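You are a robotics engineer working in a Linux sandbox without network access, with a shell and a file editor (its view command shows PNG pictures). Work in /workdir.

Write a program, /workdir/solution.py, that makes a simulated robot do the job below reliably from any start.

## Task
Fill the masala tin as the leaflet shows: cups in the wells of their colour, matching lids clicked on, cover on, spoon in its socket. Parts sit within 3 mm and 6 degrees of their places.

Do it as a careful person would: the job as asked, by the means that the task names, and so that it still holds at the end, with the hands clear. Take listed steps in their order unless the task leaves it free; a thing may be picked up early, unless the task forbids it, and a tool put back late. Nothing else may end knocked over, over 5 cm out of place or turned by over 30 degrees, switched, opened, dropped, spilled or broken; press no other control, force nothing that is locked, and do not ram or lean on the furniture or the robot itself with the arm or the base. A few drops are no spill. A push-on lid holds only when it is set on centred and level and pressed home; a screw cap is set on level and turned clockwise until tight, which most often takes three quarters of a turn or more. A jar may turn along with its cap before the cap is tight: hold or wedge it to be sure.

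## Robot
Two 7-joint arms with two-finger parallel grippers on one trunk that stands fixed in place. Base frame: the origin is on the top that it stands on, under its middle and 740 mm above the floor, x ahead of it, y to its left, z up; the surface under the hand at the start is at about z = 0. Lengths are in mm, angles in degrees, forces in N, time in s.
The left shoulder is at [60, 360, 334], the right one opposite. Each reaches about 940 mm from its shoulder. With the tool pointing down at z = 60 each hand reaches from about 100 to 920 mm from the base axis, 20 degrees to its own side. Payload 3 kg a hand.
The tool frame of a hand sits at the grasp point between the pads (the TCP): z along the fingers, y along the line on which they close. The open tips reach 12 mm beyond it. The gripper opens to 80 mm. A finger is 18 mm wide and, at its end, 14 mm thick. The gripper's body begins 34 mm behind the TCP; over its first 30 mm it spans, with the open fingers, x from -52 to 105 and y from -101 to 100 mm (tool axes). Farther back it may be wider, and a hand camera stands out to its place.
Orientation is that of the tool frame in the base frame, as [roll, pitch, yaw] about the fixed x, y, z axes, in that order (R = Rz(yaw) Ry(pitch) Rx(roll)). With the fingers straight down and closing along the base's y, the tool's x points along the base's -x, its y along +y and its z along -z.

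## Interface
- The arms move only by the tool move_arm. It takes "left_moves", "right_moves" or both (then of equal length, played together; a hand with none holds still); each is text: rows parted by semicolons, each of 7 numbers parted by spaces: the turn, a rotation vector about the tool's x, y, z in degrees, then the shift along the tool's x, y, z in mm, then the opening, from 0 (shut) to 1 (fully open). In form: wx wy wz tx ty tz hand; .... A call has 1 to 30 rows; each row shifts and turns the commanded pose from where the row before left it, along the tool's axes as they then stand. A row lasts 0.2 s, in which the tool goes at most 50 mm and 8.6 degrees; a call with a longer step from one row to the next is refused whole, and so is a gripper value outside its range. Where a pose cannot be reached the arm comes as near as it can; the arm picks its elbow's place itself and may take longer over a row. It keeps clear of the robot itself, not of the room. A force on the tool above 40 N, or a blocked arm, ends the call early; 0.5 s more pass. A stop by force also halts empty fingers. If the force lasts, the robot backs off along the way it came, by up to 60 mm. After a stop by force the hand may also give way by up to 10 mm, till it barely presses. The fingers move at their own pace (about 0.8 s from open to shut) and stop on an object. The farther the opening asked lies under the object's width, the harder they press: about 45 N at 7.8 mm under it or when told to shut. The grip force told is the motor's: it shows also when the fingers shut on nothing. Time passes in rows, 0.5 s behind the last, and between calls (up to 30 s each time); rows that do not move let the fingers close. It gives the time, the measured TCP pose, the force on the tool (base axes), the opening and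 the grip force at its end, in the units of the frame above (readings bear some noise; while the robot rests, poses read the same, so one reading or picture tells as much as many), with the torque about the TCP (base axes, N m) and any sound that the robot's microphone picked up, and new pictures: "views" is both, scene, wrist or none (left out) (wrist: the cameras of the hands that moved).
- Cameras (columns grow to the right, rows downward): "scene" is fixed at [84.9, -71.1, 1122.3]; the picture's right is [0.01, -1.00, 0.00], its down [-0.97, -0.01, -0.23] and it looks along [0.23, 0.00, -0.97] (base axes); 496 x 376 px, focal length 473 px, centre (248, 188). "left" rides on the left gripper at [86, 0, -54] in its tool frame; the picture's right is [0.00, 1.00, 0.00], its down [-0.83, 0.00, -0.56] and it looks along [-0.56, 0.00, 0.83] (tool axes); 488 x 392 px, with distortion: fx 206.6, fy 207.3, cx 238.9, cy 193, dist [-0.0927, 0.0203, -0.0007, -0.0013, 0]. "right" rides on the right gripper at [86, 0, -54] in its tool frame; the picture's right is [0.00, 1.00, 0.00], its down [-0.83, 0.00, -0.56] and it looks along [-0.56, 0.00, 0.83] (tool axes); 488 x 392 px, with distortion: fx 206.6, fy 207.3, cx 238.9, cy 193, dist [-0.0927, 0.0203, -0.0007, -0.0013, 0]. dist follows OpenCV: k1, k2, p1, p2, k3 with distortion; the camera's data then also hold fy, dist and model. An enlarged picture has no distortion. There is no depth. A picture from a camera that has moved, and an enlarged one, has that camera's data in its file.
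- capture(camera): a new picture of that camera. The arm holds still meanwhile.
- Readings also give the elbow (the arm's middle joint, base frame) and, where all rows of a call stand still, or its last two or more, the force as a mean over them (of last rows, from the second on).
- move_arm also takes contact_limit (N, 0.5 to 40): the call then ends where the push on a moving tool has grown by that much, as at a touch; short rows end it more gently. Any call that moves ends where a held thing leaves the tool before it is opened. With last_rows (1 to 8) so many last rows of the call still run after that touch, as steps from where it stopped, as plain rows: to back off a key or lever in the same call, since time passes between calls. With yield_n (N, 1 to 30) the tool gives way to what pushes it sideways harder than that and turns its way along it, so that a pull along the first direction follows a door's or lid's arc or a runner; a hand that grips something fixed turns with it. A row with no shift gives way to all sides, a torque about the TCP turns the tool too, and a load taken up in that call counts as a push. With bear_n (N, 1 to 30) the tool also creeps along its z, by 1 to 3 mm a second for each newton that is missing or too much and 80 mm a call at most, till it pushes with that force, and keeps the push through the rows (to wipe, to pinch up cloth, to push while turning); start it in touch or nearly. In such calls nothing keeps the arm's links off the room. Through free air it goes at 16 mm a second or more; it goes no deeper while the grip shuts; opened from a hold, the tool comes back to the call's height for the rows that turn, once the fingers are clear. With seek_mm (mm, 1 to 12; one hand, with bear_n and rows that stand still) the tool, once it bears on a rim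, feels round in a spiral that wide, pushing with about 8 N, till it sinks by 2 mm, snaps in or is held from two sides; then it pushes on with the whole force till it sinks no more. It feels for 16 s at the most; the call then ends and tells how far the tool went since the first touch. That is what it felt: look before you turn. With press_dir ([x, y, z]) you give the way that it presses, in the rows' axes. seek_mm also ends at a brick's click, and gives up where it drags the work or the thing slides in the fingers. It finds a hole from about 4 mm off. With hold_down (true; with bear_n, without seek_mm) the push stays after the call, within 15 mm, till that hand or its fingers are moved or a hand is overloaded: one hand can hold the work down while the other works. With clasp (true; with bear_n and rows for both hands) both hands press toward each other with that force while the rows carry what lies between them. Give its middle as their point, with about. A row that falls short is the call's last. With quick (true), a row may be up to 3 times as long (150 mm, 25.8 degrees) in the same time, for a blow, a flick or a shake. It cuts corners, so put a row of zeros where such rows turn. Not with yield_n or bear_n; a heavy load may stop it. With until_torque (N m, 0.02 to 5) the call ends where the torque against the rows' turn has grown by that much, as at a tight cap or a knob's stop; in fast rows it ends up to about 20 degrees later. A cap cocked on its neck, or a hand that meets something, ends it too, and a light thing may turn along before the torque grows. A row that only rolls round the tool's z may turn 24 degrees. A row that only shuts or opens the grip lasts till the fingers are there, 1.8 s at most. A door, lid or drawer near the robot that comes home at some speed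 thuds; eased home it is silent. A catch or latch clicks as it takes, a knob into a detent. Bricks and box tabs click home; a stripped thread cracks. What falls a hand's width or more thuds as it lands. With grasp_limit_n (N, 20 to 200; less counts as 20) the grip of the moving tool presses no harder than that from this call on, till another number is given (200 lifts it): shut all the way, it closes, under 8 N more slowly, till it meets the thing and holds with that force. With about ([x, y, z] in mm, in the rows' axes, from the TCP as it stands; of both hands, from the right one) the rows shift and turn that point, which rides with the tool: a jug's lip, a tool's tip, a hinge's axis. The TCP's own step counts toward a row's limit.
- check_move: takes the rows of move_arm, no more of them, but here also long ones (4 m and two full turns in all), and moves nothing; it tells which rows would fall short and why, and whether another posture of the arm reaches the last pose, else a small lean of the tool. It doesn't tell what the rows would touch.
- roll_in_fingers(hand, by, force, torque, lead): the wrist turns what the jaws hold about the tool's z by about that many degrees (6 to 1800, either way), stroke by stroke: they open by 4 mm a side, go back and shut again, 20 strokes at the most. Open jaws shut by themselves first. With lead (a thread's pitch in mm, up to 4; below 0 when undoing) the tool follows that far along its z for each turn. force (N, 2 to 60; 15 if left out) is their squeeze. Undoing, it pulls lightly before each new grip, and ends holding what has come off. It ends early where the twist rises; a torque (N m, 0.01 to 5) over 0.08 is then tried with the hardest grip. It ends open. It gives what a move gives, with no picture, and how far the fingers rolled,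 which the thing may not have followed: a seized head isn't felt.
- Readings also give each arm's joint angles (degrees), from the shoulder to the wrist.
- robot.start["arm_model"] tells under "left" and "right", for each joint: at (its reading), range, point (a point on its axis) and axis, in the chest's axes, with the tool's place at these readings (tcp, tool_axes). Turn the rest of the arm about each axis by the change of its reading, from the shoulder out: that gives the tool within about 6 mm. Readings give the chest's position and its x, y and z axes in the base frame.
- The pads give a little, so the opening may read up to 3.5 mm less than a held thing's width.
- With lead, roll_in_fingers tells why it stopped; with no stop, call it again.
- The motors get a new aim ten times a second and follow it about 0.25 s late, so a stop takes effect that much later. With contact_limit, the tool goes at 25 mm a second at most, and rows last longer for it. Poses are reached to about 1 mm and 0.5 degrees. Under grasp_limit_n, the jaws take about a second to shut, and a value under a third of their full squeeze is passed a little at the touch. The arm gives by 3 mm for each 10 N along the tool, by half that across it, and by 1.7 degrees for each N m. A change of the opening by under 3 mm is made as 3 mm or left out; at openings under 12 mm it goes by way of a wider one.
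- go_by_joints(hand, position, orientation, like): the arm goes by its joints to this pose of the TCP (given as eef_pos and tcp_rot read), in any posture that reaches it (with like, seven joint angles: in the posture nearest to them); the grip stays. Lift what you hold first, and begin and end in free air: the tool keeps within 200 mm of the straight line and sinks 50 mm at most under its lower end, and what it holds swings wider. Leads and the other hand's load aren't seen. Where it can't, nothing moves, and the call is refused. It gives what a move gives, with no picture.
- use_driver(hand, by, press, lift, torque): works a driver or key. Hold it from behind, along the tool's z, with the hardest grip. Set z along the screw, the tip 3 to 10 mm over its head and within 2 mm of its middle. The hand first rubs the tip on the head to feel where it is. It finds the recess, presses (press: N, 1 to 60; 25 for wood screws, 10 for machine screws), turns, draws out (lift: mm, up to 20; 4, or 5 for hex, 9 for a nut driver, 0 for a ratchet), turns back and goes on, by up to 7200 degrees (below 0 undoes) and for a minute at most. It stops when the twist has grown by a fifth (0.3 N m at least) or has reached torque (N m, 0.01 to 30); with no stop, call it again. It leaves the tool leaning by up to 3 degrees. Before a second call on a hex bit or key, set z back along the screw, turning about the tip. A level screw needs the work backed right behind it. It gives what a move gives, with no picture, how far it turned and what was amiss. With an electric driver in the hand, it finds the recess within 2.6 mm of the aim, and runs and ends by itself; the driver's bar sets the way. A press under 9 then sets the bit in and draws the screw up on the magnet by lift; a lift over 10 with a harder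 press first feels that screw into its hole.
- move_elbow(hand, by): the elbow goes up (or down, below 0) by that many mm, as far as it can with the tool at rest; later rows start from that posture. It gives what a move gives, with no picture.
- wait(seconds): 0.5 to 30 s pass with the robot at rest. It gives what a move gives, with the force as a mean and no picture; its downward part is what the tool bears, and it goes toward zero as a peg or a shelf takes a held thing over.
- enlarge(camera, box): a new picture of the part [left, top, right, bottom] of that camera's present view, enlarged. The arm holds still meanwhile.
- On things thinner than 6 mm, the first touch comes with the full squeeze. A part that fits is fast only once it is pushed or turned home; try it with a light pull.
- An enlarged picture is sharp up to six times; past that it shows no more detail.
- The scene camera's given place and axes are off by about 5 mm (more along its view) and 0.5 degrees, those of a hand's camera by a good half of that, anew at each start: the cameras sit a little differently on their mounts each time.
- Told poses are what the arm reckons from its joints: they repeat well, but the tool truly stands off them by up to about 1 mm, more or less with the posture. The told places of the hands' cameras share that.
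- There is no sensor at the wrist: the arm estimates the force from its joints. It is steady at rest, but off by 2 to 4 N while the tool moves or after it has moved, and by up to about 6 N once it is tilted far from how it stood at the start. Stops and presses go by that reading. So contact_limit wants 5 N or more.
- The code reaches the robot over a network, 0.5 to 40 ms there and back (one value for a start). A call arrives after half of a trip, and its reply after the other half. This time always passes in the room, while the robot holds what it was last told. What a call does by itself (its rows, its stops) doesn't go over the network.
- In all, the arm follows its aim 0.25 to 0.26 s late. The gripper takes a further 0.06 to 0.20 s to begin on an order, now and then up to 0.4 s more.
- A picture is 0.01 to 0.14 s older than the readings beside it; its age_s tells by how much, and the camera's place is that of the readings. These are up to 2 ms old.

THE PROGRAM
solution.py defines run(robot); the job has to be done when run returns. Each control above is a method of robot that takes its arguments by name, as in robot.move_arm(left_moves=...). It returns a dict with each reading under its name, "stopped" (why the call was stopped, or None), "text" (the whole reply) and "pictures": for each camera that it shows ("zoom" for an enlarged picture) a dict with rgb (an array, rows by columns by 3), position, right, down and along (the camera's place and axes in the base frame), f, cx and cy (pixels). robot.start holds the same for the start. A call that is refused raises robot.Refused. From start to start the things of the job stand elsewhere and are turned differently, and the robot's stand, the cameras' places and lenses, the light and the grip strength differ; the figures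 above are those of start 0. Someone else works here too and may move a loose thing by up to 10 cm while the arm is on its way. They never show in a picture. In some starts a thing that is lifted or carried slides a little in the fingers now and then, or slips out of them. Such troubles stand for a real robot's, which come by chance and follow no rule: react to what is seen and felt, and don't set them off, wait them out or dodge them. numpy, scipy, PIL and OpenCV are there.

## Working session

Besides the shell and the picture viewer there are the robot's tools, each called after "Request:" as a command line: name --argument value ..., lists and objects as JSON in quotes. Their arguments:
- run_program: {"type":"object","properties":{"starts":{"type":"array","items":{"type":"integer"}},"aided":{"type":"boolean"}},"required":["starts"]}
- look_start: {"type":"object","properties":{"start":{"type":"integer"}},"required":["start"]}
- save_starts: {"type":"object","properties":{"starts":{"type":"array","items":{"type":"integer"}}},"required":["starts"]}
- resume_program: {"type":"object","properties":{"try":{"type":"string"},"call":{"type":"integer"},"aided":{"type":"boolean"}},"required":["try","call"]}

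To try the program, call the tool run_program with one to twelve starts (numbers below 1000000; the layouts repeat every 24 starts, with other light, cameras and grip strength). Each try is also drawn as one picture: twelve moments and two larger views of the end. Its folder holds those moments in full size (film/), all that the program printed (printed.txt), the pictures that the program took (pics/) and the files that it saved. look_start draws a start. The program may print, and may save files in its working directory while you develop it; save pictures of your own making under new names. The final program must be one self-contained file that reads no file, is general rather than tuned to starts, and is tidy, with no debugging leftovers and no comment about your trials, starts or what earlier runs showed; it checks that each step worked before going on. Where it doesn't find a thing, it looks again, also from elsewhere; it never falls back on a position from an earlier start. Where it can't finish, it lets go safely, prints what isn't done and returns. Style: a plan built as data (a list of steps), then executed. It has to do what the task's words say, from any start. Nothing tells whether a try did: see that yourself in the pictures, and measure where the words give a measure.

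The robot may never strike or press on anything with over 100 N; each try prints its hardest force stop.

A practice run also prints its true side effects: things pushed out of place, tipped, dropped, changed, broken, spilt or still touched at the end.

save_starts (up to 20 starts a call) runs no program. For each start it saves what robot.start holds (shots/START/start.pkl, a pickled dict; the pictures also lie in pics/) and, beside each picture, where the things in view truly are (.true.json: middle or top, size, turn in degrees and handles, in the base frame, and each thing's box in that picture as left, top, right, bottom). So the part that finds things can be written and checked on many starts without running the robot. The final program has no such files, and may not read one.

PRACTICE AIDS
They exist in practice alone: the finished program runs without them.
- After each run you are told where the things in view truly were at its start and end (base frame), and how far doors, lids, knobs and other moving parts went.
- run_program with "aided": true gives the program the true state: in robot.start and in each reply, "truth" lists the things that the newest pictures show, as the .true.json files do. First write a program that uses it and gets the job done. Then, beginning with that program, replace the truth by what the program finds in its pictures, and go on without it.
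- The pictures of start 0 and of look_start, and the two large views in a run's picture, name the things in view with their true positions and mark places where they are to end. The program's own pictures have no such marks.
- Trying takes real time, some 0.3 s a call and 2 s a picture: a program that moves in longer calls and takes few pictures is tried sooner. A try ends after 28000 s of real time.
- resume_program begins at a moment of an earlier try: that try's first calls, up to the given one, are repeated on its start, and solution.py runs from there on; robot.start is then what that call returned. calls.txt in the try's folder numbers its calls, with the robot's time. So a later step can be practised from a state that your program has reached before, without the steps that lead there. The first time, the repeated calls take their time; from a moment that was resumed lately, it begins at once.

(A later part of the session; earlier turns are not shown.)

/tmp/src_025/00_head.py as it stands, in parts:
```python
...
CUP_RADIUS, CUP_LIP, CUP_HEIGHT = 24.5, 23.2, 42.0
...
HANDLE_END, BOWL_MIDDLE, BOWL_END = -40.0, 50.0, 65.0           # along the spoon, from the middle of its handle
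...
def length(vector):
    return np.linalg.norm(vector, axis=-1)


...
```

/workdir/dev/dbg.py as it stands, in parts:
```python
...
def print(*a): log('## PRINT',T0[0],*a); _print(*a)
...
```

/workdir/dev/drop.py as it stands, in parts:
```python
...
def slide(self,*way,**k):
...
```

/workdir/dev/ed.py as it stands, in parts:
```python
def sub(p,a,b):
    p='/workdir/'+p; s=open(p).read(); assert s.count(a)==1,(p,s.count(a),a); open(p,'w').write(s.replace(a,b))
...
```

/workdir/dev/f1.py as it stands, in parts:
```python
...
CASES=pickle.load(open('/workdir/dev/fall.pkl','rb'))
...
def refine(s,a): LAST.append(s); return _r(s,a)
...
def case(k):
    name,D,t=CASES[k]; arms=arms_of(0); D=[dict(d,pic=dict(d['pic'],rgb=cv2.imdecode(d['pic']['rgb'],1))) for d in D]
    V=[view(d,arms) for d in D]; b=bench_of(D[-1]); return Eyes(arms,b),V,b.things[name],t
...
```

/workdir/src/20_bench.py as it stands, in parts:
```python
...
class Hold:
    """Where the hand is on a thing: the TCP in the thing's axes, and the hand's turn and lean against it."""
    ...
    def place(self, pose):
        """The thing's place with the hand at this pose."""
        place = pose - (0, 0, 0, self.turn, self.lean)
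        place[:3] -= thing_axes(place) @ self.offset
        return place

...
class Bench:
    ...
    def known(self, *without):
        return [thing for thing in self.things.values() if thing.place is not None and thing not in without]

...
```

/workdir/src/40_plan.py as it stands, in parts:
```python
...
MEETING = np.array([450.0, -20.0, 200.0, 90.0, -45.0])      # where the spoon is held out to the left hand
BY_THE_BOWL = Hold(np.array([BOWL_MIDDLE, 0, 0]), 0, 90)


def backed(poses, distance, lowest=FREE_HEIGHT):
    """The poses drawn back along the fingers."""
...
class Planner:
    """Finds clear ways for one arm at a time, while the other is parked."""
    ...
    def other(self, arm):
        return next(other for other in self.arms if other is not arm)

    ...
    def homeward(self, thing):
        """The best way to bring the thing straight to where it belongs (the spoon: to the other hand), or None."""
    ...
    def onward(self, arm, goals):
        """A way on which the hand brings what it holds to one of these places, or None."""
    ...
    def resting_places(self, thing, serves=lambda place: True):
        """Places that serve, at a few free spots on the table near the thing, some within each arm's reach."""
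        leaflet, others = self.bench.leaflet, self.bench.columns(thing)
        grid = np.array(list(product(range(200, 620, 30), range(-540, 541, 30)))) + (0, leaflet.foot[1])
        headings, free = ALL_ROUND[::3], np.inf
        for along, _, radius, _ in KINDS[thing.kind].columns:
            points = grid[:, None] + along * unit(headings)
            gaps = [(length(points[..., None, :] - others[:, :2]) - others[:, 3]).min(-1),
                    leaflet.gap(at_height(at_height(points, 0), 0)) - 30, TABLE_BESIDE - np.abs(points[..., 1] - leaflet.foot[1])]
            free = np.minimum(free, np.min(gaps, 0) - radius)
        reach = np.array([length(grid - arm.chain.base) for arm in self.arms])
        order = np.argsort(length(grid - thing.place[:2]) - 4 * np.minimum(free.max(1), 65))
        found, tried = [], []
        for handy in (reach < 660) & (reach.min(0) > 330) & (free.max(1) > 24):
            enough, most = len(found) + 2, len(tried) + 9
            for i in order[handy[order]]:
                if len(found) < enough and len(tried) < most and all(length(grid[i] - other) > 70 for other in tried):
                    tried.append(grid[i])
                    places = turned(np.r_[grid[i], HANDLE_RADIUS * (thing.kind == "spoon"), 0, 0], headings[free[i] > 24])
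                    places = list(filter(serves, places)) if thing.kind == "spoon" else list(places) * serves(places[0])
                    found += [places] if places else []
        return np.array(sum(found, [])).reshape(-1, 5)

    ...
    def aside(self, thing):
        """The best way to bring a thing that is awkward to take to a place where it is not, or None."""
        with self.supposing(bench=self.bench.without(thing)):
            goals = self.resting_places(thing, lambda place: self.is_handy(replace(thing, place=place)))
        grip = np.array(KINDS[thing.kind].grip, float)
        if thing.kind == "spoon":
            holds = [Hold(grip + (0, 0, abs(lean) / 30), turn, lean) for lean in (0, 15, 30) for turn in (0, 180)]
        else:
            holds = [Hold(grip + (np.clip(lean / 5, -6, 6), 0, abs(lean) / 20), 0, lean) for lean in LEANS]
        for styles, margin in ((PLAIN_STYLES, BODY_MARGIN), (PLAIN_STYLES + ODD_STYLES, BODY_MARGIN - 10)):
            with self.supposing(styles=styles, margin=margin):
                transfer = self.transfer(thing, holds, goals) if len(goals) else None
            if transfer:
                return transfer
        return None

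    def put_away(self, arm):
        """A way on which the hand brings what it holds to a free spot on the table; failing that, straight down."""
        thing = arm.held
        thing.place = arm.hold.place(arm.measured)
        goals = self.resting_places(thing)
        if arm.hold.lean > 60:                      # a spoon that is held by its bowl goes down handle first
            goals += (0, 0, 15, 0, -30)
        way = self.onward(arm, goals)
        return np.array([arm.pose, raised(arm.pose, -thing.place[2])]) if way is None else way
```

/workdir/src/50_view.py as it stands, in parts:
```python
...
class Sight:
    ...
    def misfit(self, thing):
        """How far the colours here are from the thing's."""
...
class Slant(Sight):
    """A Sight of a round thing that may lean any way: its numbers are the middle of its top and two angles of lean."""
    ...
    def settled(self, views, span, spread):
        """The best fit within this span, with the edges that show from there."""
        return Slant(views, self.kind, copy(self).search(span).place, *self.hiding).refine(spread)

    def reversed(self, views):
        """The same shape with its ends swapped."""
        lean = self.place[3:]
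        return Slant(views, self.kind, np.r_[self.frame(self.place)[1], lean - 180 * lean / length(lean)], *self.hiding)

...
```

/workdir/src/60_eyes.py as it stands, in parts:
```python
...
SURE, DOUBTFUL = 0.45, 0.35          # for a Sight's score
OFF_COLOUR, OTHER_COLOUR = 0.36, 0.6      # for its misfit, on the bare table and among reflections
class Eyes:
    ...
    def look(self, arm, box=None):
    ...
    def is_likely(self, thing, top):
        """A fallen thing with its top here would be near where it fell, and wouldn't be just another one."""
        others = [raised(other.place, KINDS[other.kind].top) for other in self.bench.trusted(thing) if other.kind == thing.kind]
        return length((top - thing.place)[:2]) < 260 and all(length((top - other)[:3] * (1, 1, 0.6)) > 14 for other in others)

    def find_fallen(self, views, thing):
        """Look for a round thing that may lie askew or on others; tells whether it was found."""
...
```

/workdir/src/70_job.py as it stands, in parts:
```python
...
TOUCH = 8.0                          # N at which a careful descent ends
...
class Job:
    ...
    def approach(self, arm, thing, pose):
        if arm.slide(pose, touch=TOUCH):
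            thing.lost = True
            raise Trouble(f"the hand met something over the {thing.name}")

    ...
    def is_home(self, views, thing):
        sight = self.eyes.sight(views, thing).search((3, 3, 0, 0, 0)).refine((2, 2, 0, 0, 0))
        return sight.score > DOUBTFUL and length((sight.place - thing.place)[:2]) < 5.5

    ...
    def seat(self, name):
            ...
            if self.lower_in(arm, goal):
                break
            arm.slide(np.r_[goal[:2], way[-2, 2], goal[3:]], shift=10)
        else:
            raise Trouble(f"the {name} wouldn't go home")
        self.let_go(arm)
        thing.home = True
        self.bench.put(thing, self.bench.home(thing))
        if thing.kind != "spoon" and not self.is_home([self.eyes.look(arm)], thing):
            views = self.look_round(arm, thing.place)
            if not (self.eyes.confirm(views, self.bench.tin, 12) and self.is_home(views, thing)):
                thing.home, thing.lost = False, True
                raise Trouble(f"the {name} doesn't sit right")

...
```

```bash
cd /workdir; cat src/60_eyes.py; cat dev/dbg.py dev/drop.py dev/mk.sh dev/lg.sh dev/f0.py dev/f1.py
```

```text
# ------------------------------------------------------------- finding things

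# Level edges by which each kind of thing is first picked out on a chart.
MARKS = {
    "tin": np.vstack([circle((RIM_RADIUS + RIM_BORE) / 2, RIM_TOP, spacing=1), circle(WELL_RADIUS, WELL_TOP, spacing=0.5)]),
    "cover": np.vstack([circle(radius, COVER_TOP, spacing=1) for radius in (COVER_WINDOW, COVER_RADIUS - 1)]),
    "cup": circle(CUP_LIP, CUP_HEIGHT, spacing=1),
    "lid": np.vstack([circle(LID_RADIUS, LID_TOP - 2, spacing=1), circle(LID_KNOB, LID_HEIGHT, spacing=1)]),
}
MARKS["closed tin"] = MARKS["cover"] + (0, 0, TIN_LEDGE, 0, 0, 0)
# The spoon is picked out by its shape: a patch of points round it, and which of them lie on it.
SPOON_PATCH = np.array(list(product(np.arange(HANDLE_END - 13, BOWL_END + 13, CELL), np.arange(-21, 22, CELL))))
SPOON_SHAPE = 1.0 * ((np.abs(SPOON_PATCH[:, 1]) < np.interp(SPOON_PATCH[:, 0], *TAPER, left=0, right=0))
                     | (length((SPOON_PATCH - (BOWL_MIDDLE, 0)) / (BOWL_LENGTH, BOWL_WIDTH)) < 0.5))
SURE, DOUBTFUL = 0.45, 0.35          # for a Sight's score
OFF_COLOUR, OTHER_COLOUR = 0.36, 0.6      # for its misfit, on the bare table and among reflections


class Eyes:
    """Takes pictures with the hands' cameras, and keeps the bench up to date from them."""

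    def __init__(self, arms, bench):
        self.arms, self.bench = arms, bench

    def look(self, arm, box=None):
        reply = arm.call("capture", camera=arm.side) if box is None else arm.call("enlarge", camera=arm.side, box=box)
        picture = reply["pictures"][arm.side if box is None else "zoom"]
        pads = [(x, side * (arm.width / 2 + y), z, 6) for side, x, y, z in product((-1, 1), (-5, 5), (6, 13), (7.5, 0, -7))]
        hand = np.vstack([hand_spheres(arm.width), pads])
        hand[:, :3] = hand[:, :3] @ arm.axes.T + arm.measured[:3]
        spheres = [POST_FOOT, POST_POLE, hand]
        for each in self.arms:
            links, grip = each.chain.spheres(each.joints[None], each.width)
            spheres += [links[0]] if each is arm else [links[0], grip[0]]
        spheres = np.vstack(spheres)
        view = View(picture, arm, spheres[length(spheres[:, :3] - picture["position"]) > spheres[:, 3] + 15])
        for each in self.arms:
            if each.held:
                each.held.place = each.hold.place(each.measured)
        if box is None:
            view.balance(self.bench.tubes(), None)
        return view

    def look_closely(self, arm, point, zoom=2.2):
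        """A picture, and an enlarged one about this point."""
        wide = self.look(arm)
        half = wide.size / (2 * zoom)
        middle = np.clip(wide.project(point), half, wide.size - half)
        close = self.look(arm, [int(edge) for edge in np.r_[middle - half, middle + half]])
        close.tone -= wide.cast
        return [wide, close]

    def shape(self, thing):
        return "closed tin" if thing.kind == "tin" and self.bench.things["cover"].home else thing.kind

    def sight(self, views, thing, place=None, shape=None):
        place = thing.place if place is None else place
        bench = self.bench.with_tin(place) if thing.kind == "tin" else self.bench
        return Sight(views, shape or self.shape(thing), place, bench.tubes(bench.things[thing.name]), bench.leaflet)

    def find_leaflet(self, views):
        """It hides a strip of the table as wide as itself."""
        bare, half = Chart(views).bareness(), LEAFLET_WIDTH / 2
        points = np.array(list(product(np.arange(-half - 29, half + 30, CELL), np.arange(-59, 30, CELL))))
        hidden = (np.abs(points[:, 0]) < half) & (points[:, 1] < 0)
        weights = np.where(hidden, -0.5 / hidden.sum(), 0.5 / (~hidden).sum())
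        found = peaks(lambda heading: correlate(bare, points @ [unit(heading), unit(heading + 90)], weights),
                      np.arange(60, 120, 1.5), 0.5, 1)
        if not found:
            raise Trouble("the leaflet wasn't seen")
        self.bench.leaflet = Leaflet(found[0][:2], found[0][3], half + 8)

    def candidates(self, views, thing, most, z=0):
        """Sights of what may be a thing of this kind standing at this height, away from the known things."""
        chart, spoon = Chart(views, self.bench.tubes(thing), self.bench.leaflet), thing.kind == "spoon"
        if spoon:
            warmth = chart.warmth(z + HANDLE_RADIUS)
            places = peaks(lambda heading: likeness(warmth, SPOON_PATCH @ [unit(heading), unit(heading + 90)], SPOON_SHAPE),
                           range(0, 360, 8), 0.6, most)
        else:
            places = peaks(lambda heading: chart.scores(MARKS[self.shape(thing)] + (0, 0, z, 0, 0, 0), heading),
                           (0 if thing.place is None else thing.place[3],), 0.25, most)
        for place in places:
            sight = self.sight(views, thing, raised(place, z + HANDLE_RADIUS * spoon))
            turn = {"spoon": 8, "tin": 30}.get(thing.kind, 0)
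            sight = self.sight(views, thing, sight.search((7, 7, 0, turn, 0)).place).refine((5, 5, 0, turn, 0))
            if sight.share > 0.55 and sight.score > (DOUBTFUL if spoon else SURE) and self.is_free(thing, sight.place):
                yield sight

    def is_free(self, thing, place):
        """No thing that is known takes up this place."""
        x, y, _, radius, _ = np.array(Thing(thing.kind, place=place).columns()).T
        return not any(np.any(np.hypot(x - there[0], y - there[1]) < radius + there[3] - 12)
                       for other in self.bench.trusted(thing) for there in other.columns() if there[4] > place[2] + 8)

    def find(self, views, kinds=("cover", "tin", "cup", "lid", "spoon")):
        """Give each lost thing that these views show its place; tells whether none is lost any more."""
        for kind in kinds:
            lost = [thing for thing in self.bench.lost() if thing.kind == kind]
            if not lost:
                continue
            sights = list(self.candidates(views, lost[0], len(lost) + 9))
            misfits = np.array([[sight.misfit(thing) for sight in sights] for thing in lost])
            for i, j in zip(*linear_sum_assignment(np.minimum(misfits, 0.6) - [sight.score for sight in sights])):
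                if misfits[i, j] < OFF_COLOUR:
                    self.bench.put(lost[i], sights[j].place)
        return not self.bench.lost()

    def guesses(self, views, thing):
        """Where a fallen thing may be: where its level edges show at some height; for a cup on its side, its colour."""
        hiding, top = (self.bench.tubes(thing), self.bench.leaflet), KINDS[thing.kind].top
        chart = Chart(views, *hiding)
        upright = [raised(place, z + top) for z in range(0, 64, 9) for place in
                   peaks(lambda heading: chart.scores(MARKS[thing.kind] + (0, 0, z, 0, 0, 0), heading), (0,), 0.12, 12)]
        lying = [np.r_[place[:2] + top / 2 * unit(heading), z, 85 * unit(heading + 90)]
                 for z in (CUP_RADIUS, CUP_RADIUS + 12) if thing.kind == "cup"
                 for place in peaks(lambda heading: chart.tint(z + 10, PAINTS[thing.spice][0]), (0,), 0.2, 4)
                 for heading in range(0, 360, 30)]
        for places, most in ((upright, 6), (lying, 5)):
            slants = [Slant(views, thing.kind, place, *hiding) for place in places if self.is_likely(thing, place)]
            chosen = []
            for slant in sorted(slants, key=lambda slant: slant.misfit(thing) - slant.match(slant.place, 6)):
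                if len(chosen) < most and all(length((slant.place - other)[:3]) > 14 for other in chosen):
                    chosen.append(slant.place)
                    yield slant

    def is_likely(self, thing, top):
        """A fallen thing with its top here would be near where it fell, and wouldn't be just another one."""
        others = [raised(other.place, KINDS[other.kind].top) for other in self.bench.trusted(thing) if other.kind == thing.kind]
        return length((top - thing.place)[:2]) < 260 and all(length((top - other)[:3] * (1, 1, 0.6)) > 14 for other in others)

    def find_fallen(self, views, thing):
        """Look for a round thing that may lie askew or on others; tells whether it was found."""
        fits = []
        for guess in self.guesses(views, thing):
            fits.append(guess.settled(views, (9, 9, 8, 25, 25), (4, 4, 4, 10, 10)))
            lean = length(fits[-1].place[3:])
            if lean > 55:
                fits.append(fits[-1].reversed(views).refine((4, 4, 4, 10, 10)))
            elif lean < 15:
                level = Slant(views, thing.kind, fits[-1].place * (1, 1, 1, 0, 0), *guess.hiding)
                level = level.settled(views, (4, 4, 6, 0, 0), (3, 3, 3, 0, 0))
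                fits[-1] = level if level.score > fits[-1].score - 0.04 else fits[-1]
        fits = [fit for fit in fits if fit.share > 0.5 and fit.score > SURE and fit.misfit(thing) < OTHER_COLOUR
                and self.is_likely(thing, fit.place)]
        if fits:
            self.bench.put(thing, max(fits, key=lambda fit: fit.score - fit.misfit(thing) / 3).resting)
        return bool(fits)

    def calibrate(self, views):
        """Seen from several sides the tin has to stand in one place, which tells how the cameras are mounted."""
        tin = self.bench.tin
        sights = {view: self.sight([view], tin).search((9, 9, 9, 4, 0)).refine((10, 10, 10, 5, 0)) for view in views}
        good = [view for view in views if sights[view].score > DOUBTFUL]
        while len(good) >= 3:
            # The unknowns are each camera's shift, which is drawn toward zero, and the tin's x and y.
            rates = np.vstack([np.hstack([-view.axes.T * (view.arm is arm) for arm in self.arms] + [np.eye(3, 2)]) for view in good])
            seen = np.hstack([sights[view].place[:3] for view in good])
            solution = np.linalg.lstsq(np.vstack([rates, 0.1 * np.eye(6, 8)]), np.r_[seen, np.zeros(6)], rcond=None)[0]
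            errors = length((rates @ solution - seen).reshape(-1, 3))
            if errors.max() < 2.5:
                for arm, shift in zip(self.arms, solution[:6].reshape(2, 3)):
                    arm.mount = arm.mount + shift
                self.bench.put(tin, np.r_[solution[6:], 0, np.median([sights[view].place[3] for view in good]), 0])
                return
            del good[errors.argmax()]
        tin.lost = True
        raise Trouble("the tin isn't where it was")

    def find_socket(self, views):
        """The wells repeat every sixth of a turn; the socket tells which way the tin faces."""
        tin = self.bench.tin
        self.bench.put(tin, max(turned(tin.place, tin.place[3] + np.arange(0, 360, 60)),
                                key=lambda place: self.sight(views, tin, place, "socket").search((3, 3, 0, 0, 0)).score))

    def read_wells(self, views):
        """Tell each spice's well by the colour of its label."""
        tin, label = self.bench.tin.place, np.vstack([ring(radius, WELL_FLOOR, 12) for radius in (8, 14)])
        tones = [np.median(np.vstack([view.tones(tin[:3] + (label + (*well, 0)) @ thing_axes(tin).T) for view in views]), 0)
                 for well in WELLS]
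        gaps = [[tone_gap(tone, paints[0]) for tone in tones] for paints in PAINTS.values()]
        self.bench.wells = dict(zip(PAINTS, WELLS[linear_sum_assignment(gaps)[1]]))

    def confirm(self, views, thing, span=8):
        """Look for a thing about where it should be, and note its exact place; tells whether it is there."""
        turn = {"spoon": 8, "tin": 4}.get(thing.kind, 0)
        sight = self.sight(views, thing).search((span, span, 0, turn, 0)).refine((5, 5, 0, turn, 0))
        thing.lost = sight.score < (DOUBTFUL if turn else SURE) or sight.misfit(thing) > OTHER_COLOUR
        if thing.kind == "spoon":
            reverse = sight.place + (*(BOWL_END + HANDLE_END) * unit(sight.place[3]), 0, 180, 0)
            thing.lost |= self.sight(views, thing, reverse).search((span, span, 0, turn, 0)).score > sight.score
        if not thing.lost:
            self.bench.put(thing, sight.place)
        return not thing.lost

    def review(self, views, target):
        """Make sure of a thing that is to be taken, and of the loose things in plain view round it."""
        eye = views[0].eye
        for thing in self.bench.known(self.bench.tin):
            plain = (not thing.home and length((thing.place - target.place)[:2]) < 170
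                     and length(thing.place[:2] - eye[:2]) < 1.2 * eye[2] and self.sight(views, thing).share > 0.85)
            if thing is target or plain:
                self.confirm(views, thing)
        if self.bench.lost():
            raise Trouble(f"not where it was: {', '.join(thing.name for thing in self.bench.lost())}")

    def in_hand(self, views, arm, may_slide=True):
        """See how the thing sits in the fingers: as it was taken, unless it has clearly slid down."""
        thing = arm.held
        sight = Sight(views, thing.kind, thing.place).search((3, 3, 0, 0, 0)).refine((2.5, 2.5, 0.7, 0, 0.7))
        if may_slide:
            slid = Sight(views, thing.kind, raised(thing.place, -9)).search((8, 8, 13, 0, 14))
            slid = Sight(views, thing.kind, slid.place).refine((3, 3, 3, 0, 4))
            sight = slid if slid.score > sight.score + 0.1 else sight
        if sight.score < DOUBTFUL - 0.1:
            raise Trouble(f"the {thing.name} sits badly in the fingers")
        thing.place = sight.place
        arm.hold = Hold.between(thing.place, arm.measured)




# ==== debug wrapper
import pickle, time, traceback
def log(*a):
    s=' '.join(str(np.round(x,1).tolist()).replace(', ',',') if isinstance(x,np.ndarray) else (f'{x:.2f}' if isinstance(x,(float,np.floating)) else str(x)) for x in a)
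    open('log.txt','a').write(s+'\n')
def extra(r): return [l for l in r['text'].split('\n') if not l.startswith(('t:','left_','right_','chest','left joints','right joints','pictures','stops so far'))]
TRUTH={}; SEEN=[]; JOB=[]; NPIC=[0]; T0=[0]
NAME={'masala tin base':'tin','masala tin cover':'cover','spice spoon':'spoon'}
def true_place(n):
    t=TRUTH.get(n)
    if t is None or n not in SEEN: return None
    c=np.array(t['centre'][:2])
    if n=='tin': return np.r_[c-14.5*unit(t['yaw']),0,t['yaw'],0]
    return np.r_[c,t['foot_top_z'][0],t['yaw'],t['tilt']]
def err(t):
    p=true_place(t.name)
    if p is None or t.place is None: return '?'
    q=t.place[:3].copy()
    if t.kind=='spoon': q=q+thing_axes(t.place)@(12.5,0,0); return f"{np.round(q-TRUTH['spoon']['centre'],1)} tilt {p[4]} yaw {p[3]}"
    return f'{np.round(q-p[:3],1)} tilt {p[4]:.0f}'
_call=Arm.call
def call(self,control,**k):
    try: r=_call(self,control,**k)
    except Refusal as e: log('   refused' if control=='go_by_joints' else '##  REFUSED',control,str(e)[-40:],np.array(k.get('position',0))); raise
    T0[0]=r.get('t',T0[0])
    if 'truth' in r and r.get('pictures'):
        t=r['truth']; t=t['things'] if isinstance(t,dict) else t
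        TRUTH.update({NAME.get(x['name'],x['name']):x for x in t}); SEEN[:]=[NAME.get(x['name'],x['name']) for x in t]
    if control in('move_arm','go_by_joints'):
        log('     ',self.side[0],control[:4],r['t'],self.measured,'F',self.force,'w',self.width,{a:b for a,b in k.items() if a in('contact_limit','bear_n','seek_mm')} or '',extra(r) or '')
    if control=='check_move' and 'every row is in reach' not in r['text']: log('## check',r['text'][:300].replace('\n',' | '))
    if control in('capture','enlarge'): self.pic=list(r['pictures'].values())[0]
    return r
Arm.call=call
_look=Eyes.look
def look(self,arm,box=None):
    v=_look(self,arm,box); q=dict(arm.pic); q['rgb']=cv2.imencode('.png',q['rgb'])[1]; b=self.bench
    with open('d.pkl','ab') as f: pickle.dump(dict(n=NPIC[0],t=T0[0],tag=STEP[0],zoom=box is not None,side=arm.side,pose=arm.measured,axes=arm.axes,width=arm.width,joints=[a.joints for a in self.arms],pic=q,spheres=v.spheres,cast=v.cast,mounts=[a.mount for a in self.arms],truth=dict(TRUTH),seen=list(SEEN),held=arm.held and arm.held.name,hold=arm.hold and (arm.hold.offset,arm.hold.turn,arm.hold.lean),things={n:(None if t.place is None else t.place.copy(),t.home,t.lost) for n,t in b.things.items()},wells=b.wells,leaflet=(b.leaflet.foot,b.leaflet.along,b.leaflet.half)),f)
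    log('      pic',NPIC[0]); NPIC[0]+=1
    return v
Eyes.look=look
STEP=['']
def wrapm(cls,name,after=None,before=None):
    f=getattr(cls,name)
    def g(self,*a,**k):
        pre=before(self,*a) if before else None
        t0=time.process_time(); r=f(self,*a,**k)
        if after: after(self,r,pre,time.process_time()-t0,*a)
        return r
    setattr(cls,name,g)
LAST=[]
_refine=Sight.refine
def refine(self,spread): r=_refine(self,spread); LAST.append(self); del LAST[:-3]; return r
Sight.refine=refine
wrapm(Eyes,'find',lambda s,r,pre,dt,*a: log('#  find',r,f'{dt:.0f}s',[f'{t.name}:'+('LOST' if t.lost else f'{t.place[:3].round()} {err(t)}' if len(pre)<4 else err(t)[:-7]) for t in pre]),lambda s,*a:s.bench.lost())
wrapm(Eyes,'calibrate',lambda s,r,pre,dt,v: log('#  calib',len(v),[a.mount.round(1).tolist() for a in s.arms],s.bench.tin.place,err(s.bench.tin)))
wrapm(Eyes,'read_wells',lambda s,r,pre,dt,v: log('#  wells',s.bench.tin.place,true_place('tin'),{k:int(round(bearing(w))) for k,w in s.bench.wells.items()},s.bench.leaflet))
wrapm(Eyes,'confirm',lambda s,r,pre,dt,v,t,*a: log('   ' if r else '## ','confirm',t.name,r,LAST[-1].score,LAST[-1].misfit(t),'by',(LAST[-1].place-pre)[:4],'err',err(t)),lambda s,v,t,*a:t.place.copy())
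wrapm(Eyes,'in_hand',lambda s,r,pre,dt,v,arm: log('## SLID' if LAST[-1].score>LAST[-2].score+.1 else '   ','in hand',[round(x.score,2) for x in LAST[-2:]],(arm.held.place-pre),'err',err(arm.held)),lambda s,v,arm:arm.held.place.copy())
wrapm(Eyes,'find_fallen',lambda s,r,pre,dt,v,t: log('## fallen',t.name,r,len(v),f'{dt:.0f}s',t.place,'true',TRUTH.get(t.name) and (TRUTH[t.name]['centre'],TRUTH[t.name]['foot_top_z'],TRUTH[t.name]['tilt'],t.name in SEEN)))
wrapm(Job,'take',None,lambda s,t,tr: log('#  take',t.name,tr.arm.side,t.place,'lean',tr.hold.lean,'turn',tr.hold.turn,'h',tr.heading,'merit',tr.merit,'to',tr.way[-1]))
wrapm(Job,'lower_in',lambda s,r,pre,dt,arm,goal: log('#  lower',r,'dz',(arm.measured-goal)[2],'dxy',(arm.measured-goal)[:2],'snap',arm.snapped))
wrapm(Job,'is_home',lambda s,r,pre,dt,v,t: log('#  ' if r else '## ','is_home',t.name,r,LAST[-1].score,(LAST[-1].place-t.place)[:2],'err',err(t)))
for _n in ('homeward','aside','is_handy','put_away'): wrapm(Planner,_n,lambda s,r,pre,dt,*a,_n=_n: dt>6 and log('   plan',_n,f'{dt:.0f}s',r is not None))
_attempt=attempt
def attempt(job,title,step,*a):
    STEP[0]=title; log('# STEP',title,T0[0]); JOB[:]=[job]
    return _attempt(job,title,step,*a)
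_print=print
def print(*a): log('## PRINT',T0[0],*a); _print(*a)
_run=run
def run(robot):
    try: _run(robot)
    except Exception: log('## CRASH',traceback.format_exc()); raise
    log('# END',T0[0],[f'{t.name}:{err(t)}' for t in JOB[0].bench.things.values() if t.kind in('spoon','cover','tin')])

# ==== practice only: let things fall on purpose
DONE=set(); RNG=[]; ATTEMPTS=4; P_DROP={'cup':.6,'lid':.6,'cover':.7,'spoon':0}
_slide=Arm.slide
def slide(self,*way,**k):
    t=self.held
    if t is not None and len(way)==2 and not k and t.name not in DONE and length(way[-1][:2]-JOB[0].bench.tin.place[:2])<140:
        if not RNG: RNG.append(np.random.default_rng(int(abs(self.robot.start['left_eef_pos'][0]*1000+self.robot.start['pictures']['scene']['position'][0]*977))))
        rng=RNG[0]; DONE.add(t.name)
        if rng.random()<P_DROP[t.kind]:
            rows,poses=self.rows(way,ROW_SHIFT,ROW_TURN)
            d=length(poses[:,:2]-poses[-1,:2]); i=int(np.abs(d-rng.uniform(15,200)).argmin())
            rows=rows[:i+1]+[' '.join(r.split()[:6]+[f'{(self.width+14)/80:.3f}']) for r in (rows[i+1:]+['0 0 0 0 0 0 0']*2)[:2]]
            for f in range(0,len(rows),30): self.call('move_arm',**{f'{self.side}_moves':';'.join(rows[f:f+30])})
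            self.take_stock(); self.opening=1; self.fingers(0); log('## DROP',t.name,poses[i],'d',d[i]); self.check_grip()
    return _slide(self,*way,**k)
Arm.slide=slide
#!/bin/bash
cd /workdir; cat src/[0-9]*.py "$@" > solution.py; python3 -m pyflakes solution.py 2>/dev/null | head; python3 -c "import solution"; rm -rf __pycache__
#!/bin/bash
# short log of runs
for d in /workdir/runs/$1*; do echo "=== $d"; grep -v '^      ' $d/log.txt | grep -v -e '^#  find' -e '^#  calib' -e '^#  wells' | cut -c1-${2:-190}; done
# collect the cases of fallen things
from vb2 import *
import os
cases=pickle.load(open('fall.pkl','rb')) if os.path.exists('fall.pkl') else {}
for r in sorted(glob.glob(f'/workdir/runs/{sys.argv[1]}*')):
    run=r.split('/')[-1]; L=open(r+'/log.txt').read().split('\n'); D=None; pics=[]; rep={}
    for l in L:
        if l.startswith('      pic'): pics.append(int(l.split()[1]))
        if l.startswith('## fallen'):
            w=l.split(); k=w.index('True' if 'True' in w[2:5] else 'False'); name=' '.join(w[2:k]); n=int(w[k+1])
            D=D or ds(run); ds_=[dict(D[i]) for i in pics[-n:]]; t=ds_[-1]['truth'].get(name)
            key=(name,tuple(t['centre'])); rep[key]=rep.get(key,0)+1
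            if rep[key]>2: continue
            for d in ds_: d['pic']=dict(d['pic'],rgb=cv2.imencode('.png',d['pic']['rgb'])[1])
            cases[f'{run[:3]}_{run[9:]}_{pics[-1]}']=(name,ds_,t)
pickle.dump(cases,open('fall.pkl','wb')); print(len(cases))
from vb2 import *
CASES=pickle.load(open('/workdir/dev/fall.pkl','rb'))
LAST=[]; _r=Sight.refine
def refine(s,a): LAST.append(s); return _r(s,a)
Sight.refine=refine
def case(k):
    name,D,t=CASES[k]; arms=arms_of(0); D=[dict(d,pic=dict(d['pic'],rgb=cv2.imdecode(d['pic']['rgb'],1))) for d in D]
    V=[view(d,arms) for d in D]; b=bench_of(D[-1]); return Eyes(arms,b),V,b.things[name],t
if __name__=='__main__':
  for k in [k for k in CASES if any(a in k for a in sys.argv[1:])] if sys.argv[1][0]!='%' else list(CASES)[int(sys.argv[1][1:])::2]:
    E,V,th,t=case(k); t0=time.time(); LAST.clear(); r=E.find_fallen(V,th)
    c=th.place[:3]+thing_axes(th.place)[:,2]*{'cup':21,'lid':12,'cover':43}[th.kind]; e=c-t['centre']; bad=not r or length(e)>4.5 or abs(th.place[4]-t['tilt'])>6
    print('BAD' if bad else 'ok ',k,th.name,r,f'{time.time()-t0:.0f}s',e,round(th.place[4]),'true',t['centre'],t['tilt'],sorted([(round(f.score,2),round(float(f.misfit(th)),2),int(length(f.place[3:])),int(length(f.frame(f.place)[1]+f.frame(f.place)[0][:,2]*{'cup':21,'lid':12,'cover':43}[th.kind]-t['centre']))) for f in LAST],key=lambda x:x[1]/3-x[0])[:(4 if bad else 0)],flush=True)
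```

```bash
cd /workdir; cp -r src /tmp/src_026b; cat > /tmp/e.py <<'EOF'
import sys; sys.path.insert(0,'/workdir/dev')
from ed import *
P='/workdir/src/40_plan.py'; E='/workdir/src/60_eyes.py'; J='/workdir/src/70_job.py'
sub(P,"""BY_THE_BOWL = Hold(np.array([BOWL_MIDDLE, 0, 0]), 0, 90)
""","""BY_THE_BOWL = Hold(np.array([BOWL_MIDDLE, 0, 0]), 0, 90)
LYING = 55.0                         # a cup that leans more lies on its side
ON_EDGE = np.array([0, 0, 13, 0, -30])      # left like this, a thing rocks onto its underside
""")
sub(P,"""        order = np.argsort(length(grid - thing.place[:2]) - 4 * np.minimum(free.max(1), 65))
""","""        risk = sum(np.maximum(300 - length(grid - other.place[:2]), 0) for other in self.bench.known(thing) if other.lost)
        order = np.argsort(length(grid - thing.place[:2]) - 4 * np.minimum(free.max(1), 65) + 3 * risk)
""")
sub(P,"""        else:
            holds = [Hold(grip + (np.clip(lean / 5""","""        elif thing.place[4] > LYING:
            holds, goals = [Hold(np.array([5, 0, CUP_HEIGHT / 2 + 2]), 0, lean) for lean in (75, 90, 60)], goals + ON_EDGE
        else:
            holds = [Hold(grip + (np.clip(lean / 5""")
sub(P,"""        if arm.hold.lean > 60:                      # a spoon that is held by its bowl goes down handle first
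            goals += (0, 0, 15, 0, -30)
        way = self.onward(arm, goals)
""","""        way = self.onward(arm, goals + ON_EDGE * (arm.hold.lean > LYING + 2))
""")
sub(E,"""            fits.append(guess.settled(views, (9, 9, 8, 25, 25), (4, 4, 4, 10, 10)))
            lean = length(fits[-1].place[3:])
            if lean > 55:
                fits.append(fits[-1].reversed(views).refine((4, 4, 4, 10, 10)))
            elif lean < 15:
                level = Slant(views, thing.kind, fits[-1].place * (1, 1, 1, 0, 0), *guess.hiding)
                level = level.settled(views, (4, 4, 6, 0, 0), (3, 3, 3, 0, 0))
                fits[-1] = level if level.score > fits[-1].score - 0.04 else fits[-1]
        fits = [fit for fit in fits if fit.share > 0.5 and fit.score > SURE and fit.misfit(thing) < OTHER_COLOUR
                and self.is_likely(thing, fit.place)]
""","""            fit = guess.settled(views, (9, 9, 8, 25, 25), (4, 4, 4, 10, 10))
            if length(fit.place[3:]) > LYING:
                fit = max(fit, fit.reversed(views).refine((4, 4, 4, 10, 10)), key=lambda way: way.score - way.misfit(thing) / 6)
            elif length(fit.place[3:]) < 15:
                level = Slant(views, thing.kind, fit.place * (1, 1, 1, 0, 0), *guess.hiding)
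                level = level.settled(views, (4, 4, 6, 0, 0), (3, 3, 3, 0, 0))
                fit = level if level.score > fit.score - 0.04 else fit
            if fit.share > 0.5 and fit.score > SURE and fit.misfit(thing) < OTHER_COLOUR and self.is_likely(thing, fit.place):
                fits.append(fit)
""")
sub(J,"""        if arm.slide(pose, touch=TOUCH):
            thing.lost = True""","""        if arm.slide(pose, touch=TOUCH) and length((arm.measured - pose)[:3]) > 3:
            thing.lost = True""")
sub(J,"""        if thing.kind != "spoon" and not self.is_home([self.eyes.look(arm)], thing):""","""        if not self.is_home([self.eyes.look(arm)], thing):""")
EOF
dev/py /tmp/e.py; dev/mk.sh dev/dbg.py dev/drop.py; cd dev; (./py f1.py %0 > /tmp/f0.txt &  ./py f1.py %1 > /tmp/f1.txt; wait); cat /tmp/f0.txt /tmp/f1.txt | grep -c ok; grep -h BAD /tmp/f0.txt /tmp/f1.txt; cat vb2.py | head -60; nproc
```

```text
49
BAD 026_32_33 fennel cup True 19s [ 0.9  1.4 -5.3] 29 true [315.0, -244.0, 35.0] 43 [(0.73, 0.44, 0, 247), (0.62, 0.27, 28, 5), (0.71, 0.56, 0, 118), (0.64, 0.42, 4, 240)]
BAD 026_38_39 masala cup True 16s [-1.   0.7 -0.4] 106 true [312.0, 200.0, 33.0] 71 [(0.82, 0.17, 105, 1), (0.82, 0.17, 106, 1), (0.87, 0.34, 72, 1), (0.86, 0.34, 72, 1)]
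import glob,pickle,time,sys
exec(''.join(open(f).read() for f in sorted(glob.glob('/workdir/src/[0-7]*.py'))))
from ds import *
np.set_printoptions(suppress=True,linewidth=200,precision=1)
class R: pass
def arms_of(start):
    r=R(); r.start=pickle.load(open(f'/workdir/shots/{start%24}/start.pkl','rb')); return [Arm(r,x) for x in SIDES]
def view(d,arms,mounts=None):
    a=arms[SIDES.index(d['side'])]
    for x,m in zip(arms,mounts or d['mounts']): x.mount=m
    v=View(d['pic'],a,d['spheres']); v.colour=d['pic']['rgb'].astype('f4'); v.cast=d['cast']; v.tone-=d['cast']; return v
def views(D,idx,arms):
    out=[]
    for i in idx:
        v=view(D[i],arms,D[-1]['mounts'])
        if D[i]['zoom']: v.tone-=D[i-1]['cast']
        out.append(v)
    return out
def bench_of(d):
    b=Bench()
    for n,(p,h,l) in d['things'].items():
        t=b.things[n]; t.place,t.home,t.lost=(None if p is None else p.copy()),h,l
    b.wells=d['wells']; b.leaflet=Leaflet(*d['leaflet']); return b
def tplace(d,n):
    t=d['truth'][n]; c=np.array(t['centre'][:2])
    if n=='tin': return np.r_[c-14.5*unit(t['yaw']),0,t['yaw'],0]
    return np.r_[c,t['foot_top_z'][0],0,0]
def draw(v,pts,sc=2,im=None,col=(0,255,0)):
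    if im is None: im=cv2.resize(np.clip(255*(v.colour/255)**.7,0,255).astype('u1'),None,fx=sc,fy=sc,interpolation=cv2.INTER_CUBIC)
    for u in v.project(pts): cv2.circle(im,tuple(int(x*16) for x in (u+.5)*sc-.5),12,col,-1,cv2.LINE_AA,4)
    return im
2Traceback (most recent call last):
  File "/tmp/e.py", line 4, in <module>
    sub(P,"""BY_THE_BOWL = Hold(np.array([BOWL_MIDDLE, 0, 0]), 0, 90)
    ~~~^^^^^^^^^^^^^^^^^^^^^^^^^^^^^^^^^^^^^^^^^^^^^^^^^^^^^^^^^^^^^^
    ""","""BY_THE_BOWL = Hold(np.array([BOWL_MIDDLE, 0, 0]), 0, 90)
    ^^^^^^^^^^^^^^^^^^^^^^^^^^^^^^^^^^^^^^^^^^^^^^^^^^^^^^^^^^^^^^^
    LYING = 55.0                         # a cup that leans more lies on its side
    ^^^^^^^^^^^^^^^^^^^^^^^^^^^^^^^^^^^^^^^^^^^^^^^^^^^^^^^^^^^^^^^^^^^^^^^^^^^^^
    ON_EDGE = np.array([0, 0, 13, 0, -30])      # left like this, a thing rocks onto its underside
    ^^^^^^^^^^^^^^^^^^^^^^^^^^^^^^^^^^^^^^^^^^^^^^^^^^^^^^^^^^^^^^^^^^^^^^^^^^^^^^^^^^^^^^^^^^^^^^
    """)
    ^^^^
  File "/workdir/dev/ed.py", line 2, in sub
    p='/workdir/'+p; s=open(p).read(); assert s.count(a)==1,(p,s.count(a),a); open(p,'w').write(s.replace(a,b))
                       ~~~~^^^
FileNotFoundError: [Errno 2] No such file or directory: '/workdir//workdir/src/40_plan.py'
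```

```bash
cd /workdir; sed -i "s#/workdir/src/#src/#g; s#LYING = 55.0 #LYING = 60.0 #; s#LYING + 2#LYING#; s#(75, 90, 60)#(75, 90, 65)#" /tmp/e.py; dev/py /tmp/e.py; dev/mk.sh dev/dbg.py dev/drop.py; cd dev; ./py f1.py 026_38_39 026_32_33
cat > p5.py <<'EOF'
# offline: ways to stand a lying cup up
from f1 import *
for k,(name,D,t) in CASES.items():
    if t['tilt']<55: continue
    E,V,th,t=case(k); E.find_fallen(V,th); P=Planner(E.arms,E.bench); t0=time.time()
    h=P.homeward(th); tr=P.aside(th)
    print(k,name,th.place,'home',h is not None,tr and (tr.arm.side,tr.hold.lean,round(tr.merit),tr.way[0],tr.way[-1]),f'{time.time()-t0:.0f}s',flush=True)
EOF
./py p5.py
```

```text
BAD 026_32_33 fennel cup True 16s [ 0.9  1.4 -5.3] 29 true [315.0, -244.0, 35.0] 43 [(0.73, 0.44, 0, 247), (0.62, 0.27, 28, 5), (0.71, 0.56, 0, 118), (0.64, 0.42, 4, 240)]
ok  026_38_39 masala cup True 16s [-1.2  0.6 -0.2] 72 true [312.0, 200.0, 33.0] 71 []
026_27_112 cumin cup [402.6 242.7  23.3  63.1  88.8] home False ('left', 75, 55, array([412.9, 263.1,  71.5, 243.1, -13.8]), array([505.1, 401.1,  35.4, 225. ,  45. ])) 3s
026_27_140 cumin cup [402.  243.3  22.6  62.3  89.8] home False ('left', 75, 55, array([412.6, 263.7,  71.1, 242.3, -14.8]), array([505.1, 251.1,  35.4, 225. ,  45. ])) 3s
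026_28_29 fennel cup [ 215.4 -172.6   23.3  162.4   88.7] home False ('left', 75, 50, array([ 193.6, -165.6,   71.5,  342.4,  -13.7]), array([434.9, -30.9,  35.4, 315. ,  45. ])) 2s
026_28_57 fennel cup [ 215.  -172.9   23.   161.8   88.5] home False ('left', 75, 50, array([ 193.3, -165.7,   71.6,  341.8,  -13.5]), array([432.8, 144. ,  35.4, 360. ,  45. ])) 2s
026_34_78 turmeric cup [ 330.2 -171.8   37.5  151.2   88.2] home False ('left', 75, 55, array([ 310.2, -160.8,   71.7,  331.2,  -13.2]), array([194.9, -52.9,  35.4, 315. ,  45. ])) 2s
026_34_105 turmeric cup [ 330.8 -172.    37.9  152.1   89.4] home False ('left', 75, 55, array([ 310.5, -161.3,   71.2,  332.1,  -14.4]), array([194.9, -52.9,  35.4, 315. ,  45. ])) 2s
026_36_49 chilli cup [402.5  57.8  25.9   2.2  75.5] home False ('left', 75, 53, array([423.5,  58.6,  76.6, 182.2,  -0.5]), array([470. , -82.8,  35.4, 270. ,  45. ])) 2s
026_36_77 chilli cup [402.5  57.8  25.6   2.   75.4] home False ('left', 75, 52, array([423.4,  58.5,  76.6, 182. ,  -0.4]), array([494.9, 155.1,  35.4, 315. ,  45. ])) 2s
026_38_39 masala cup [ 319.2  218.8   26.4 -114.9   72.4] home False ('right', 75, 54, array([310.6, 200.3,  77.7,  65.1,   2.6]), array([260. ,   2.8,  35.4,  90. ,  45. ])) 5s
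```

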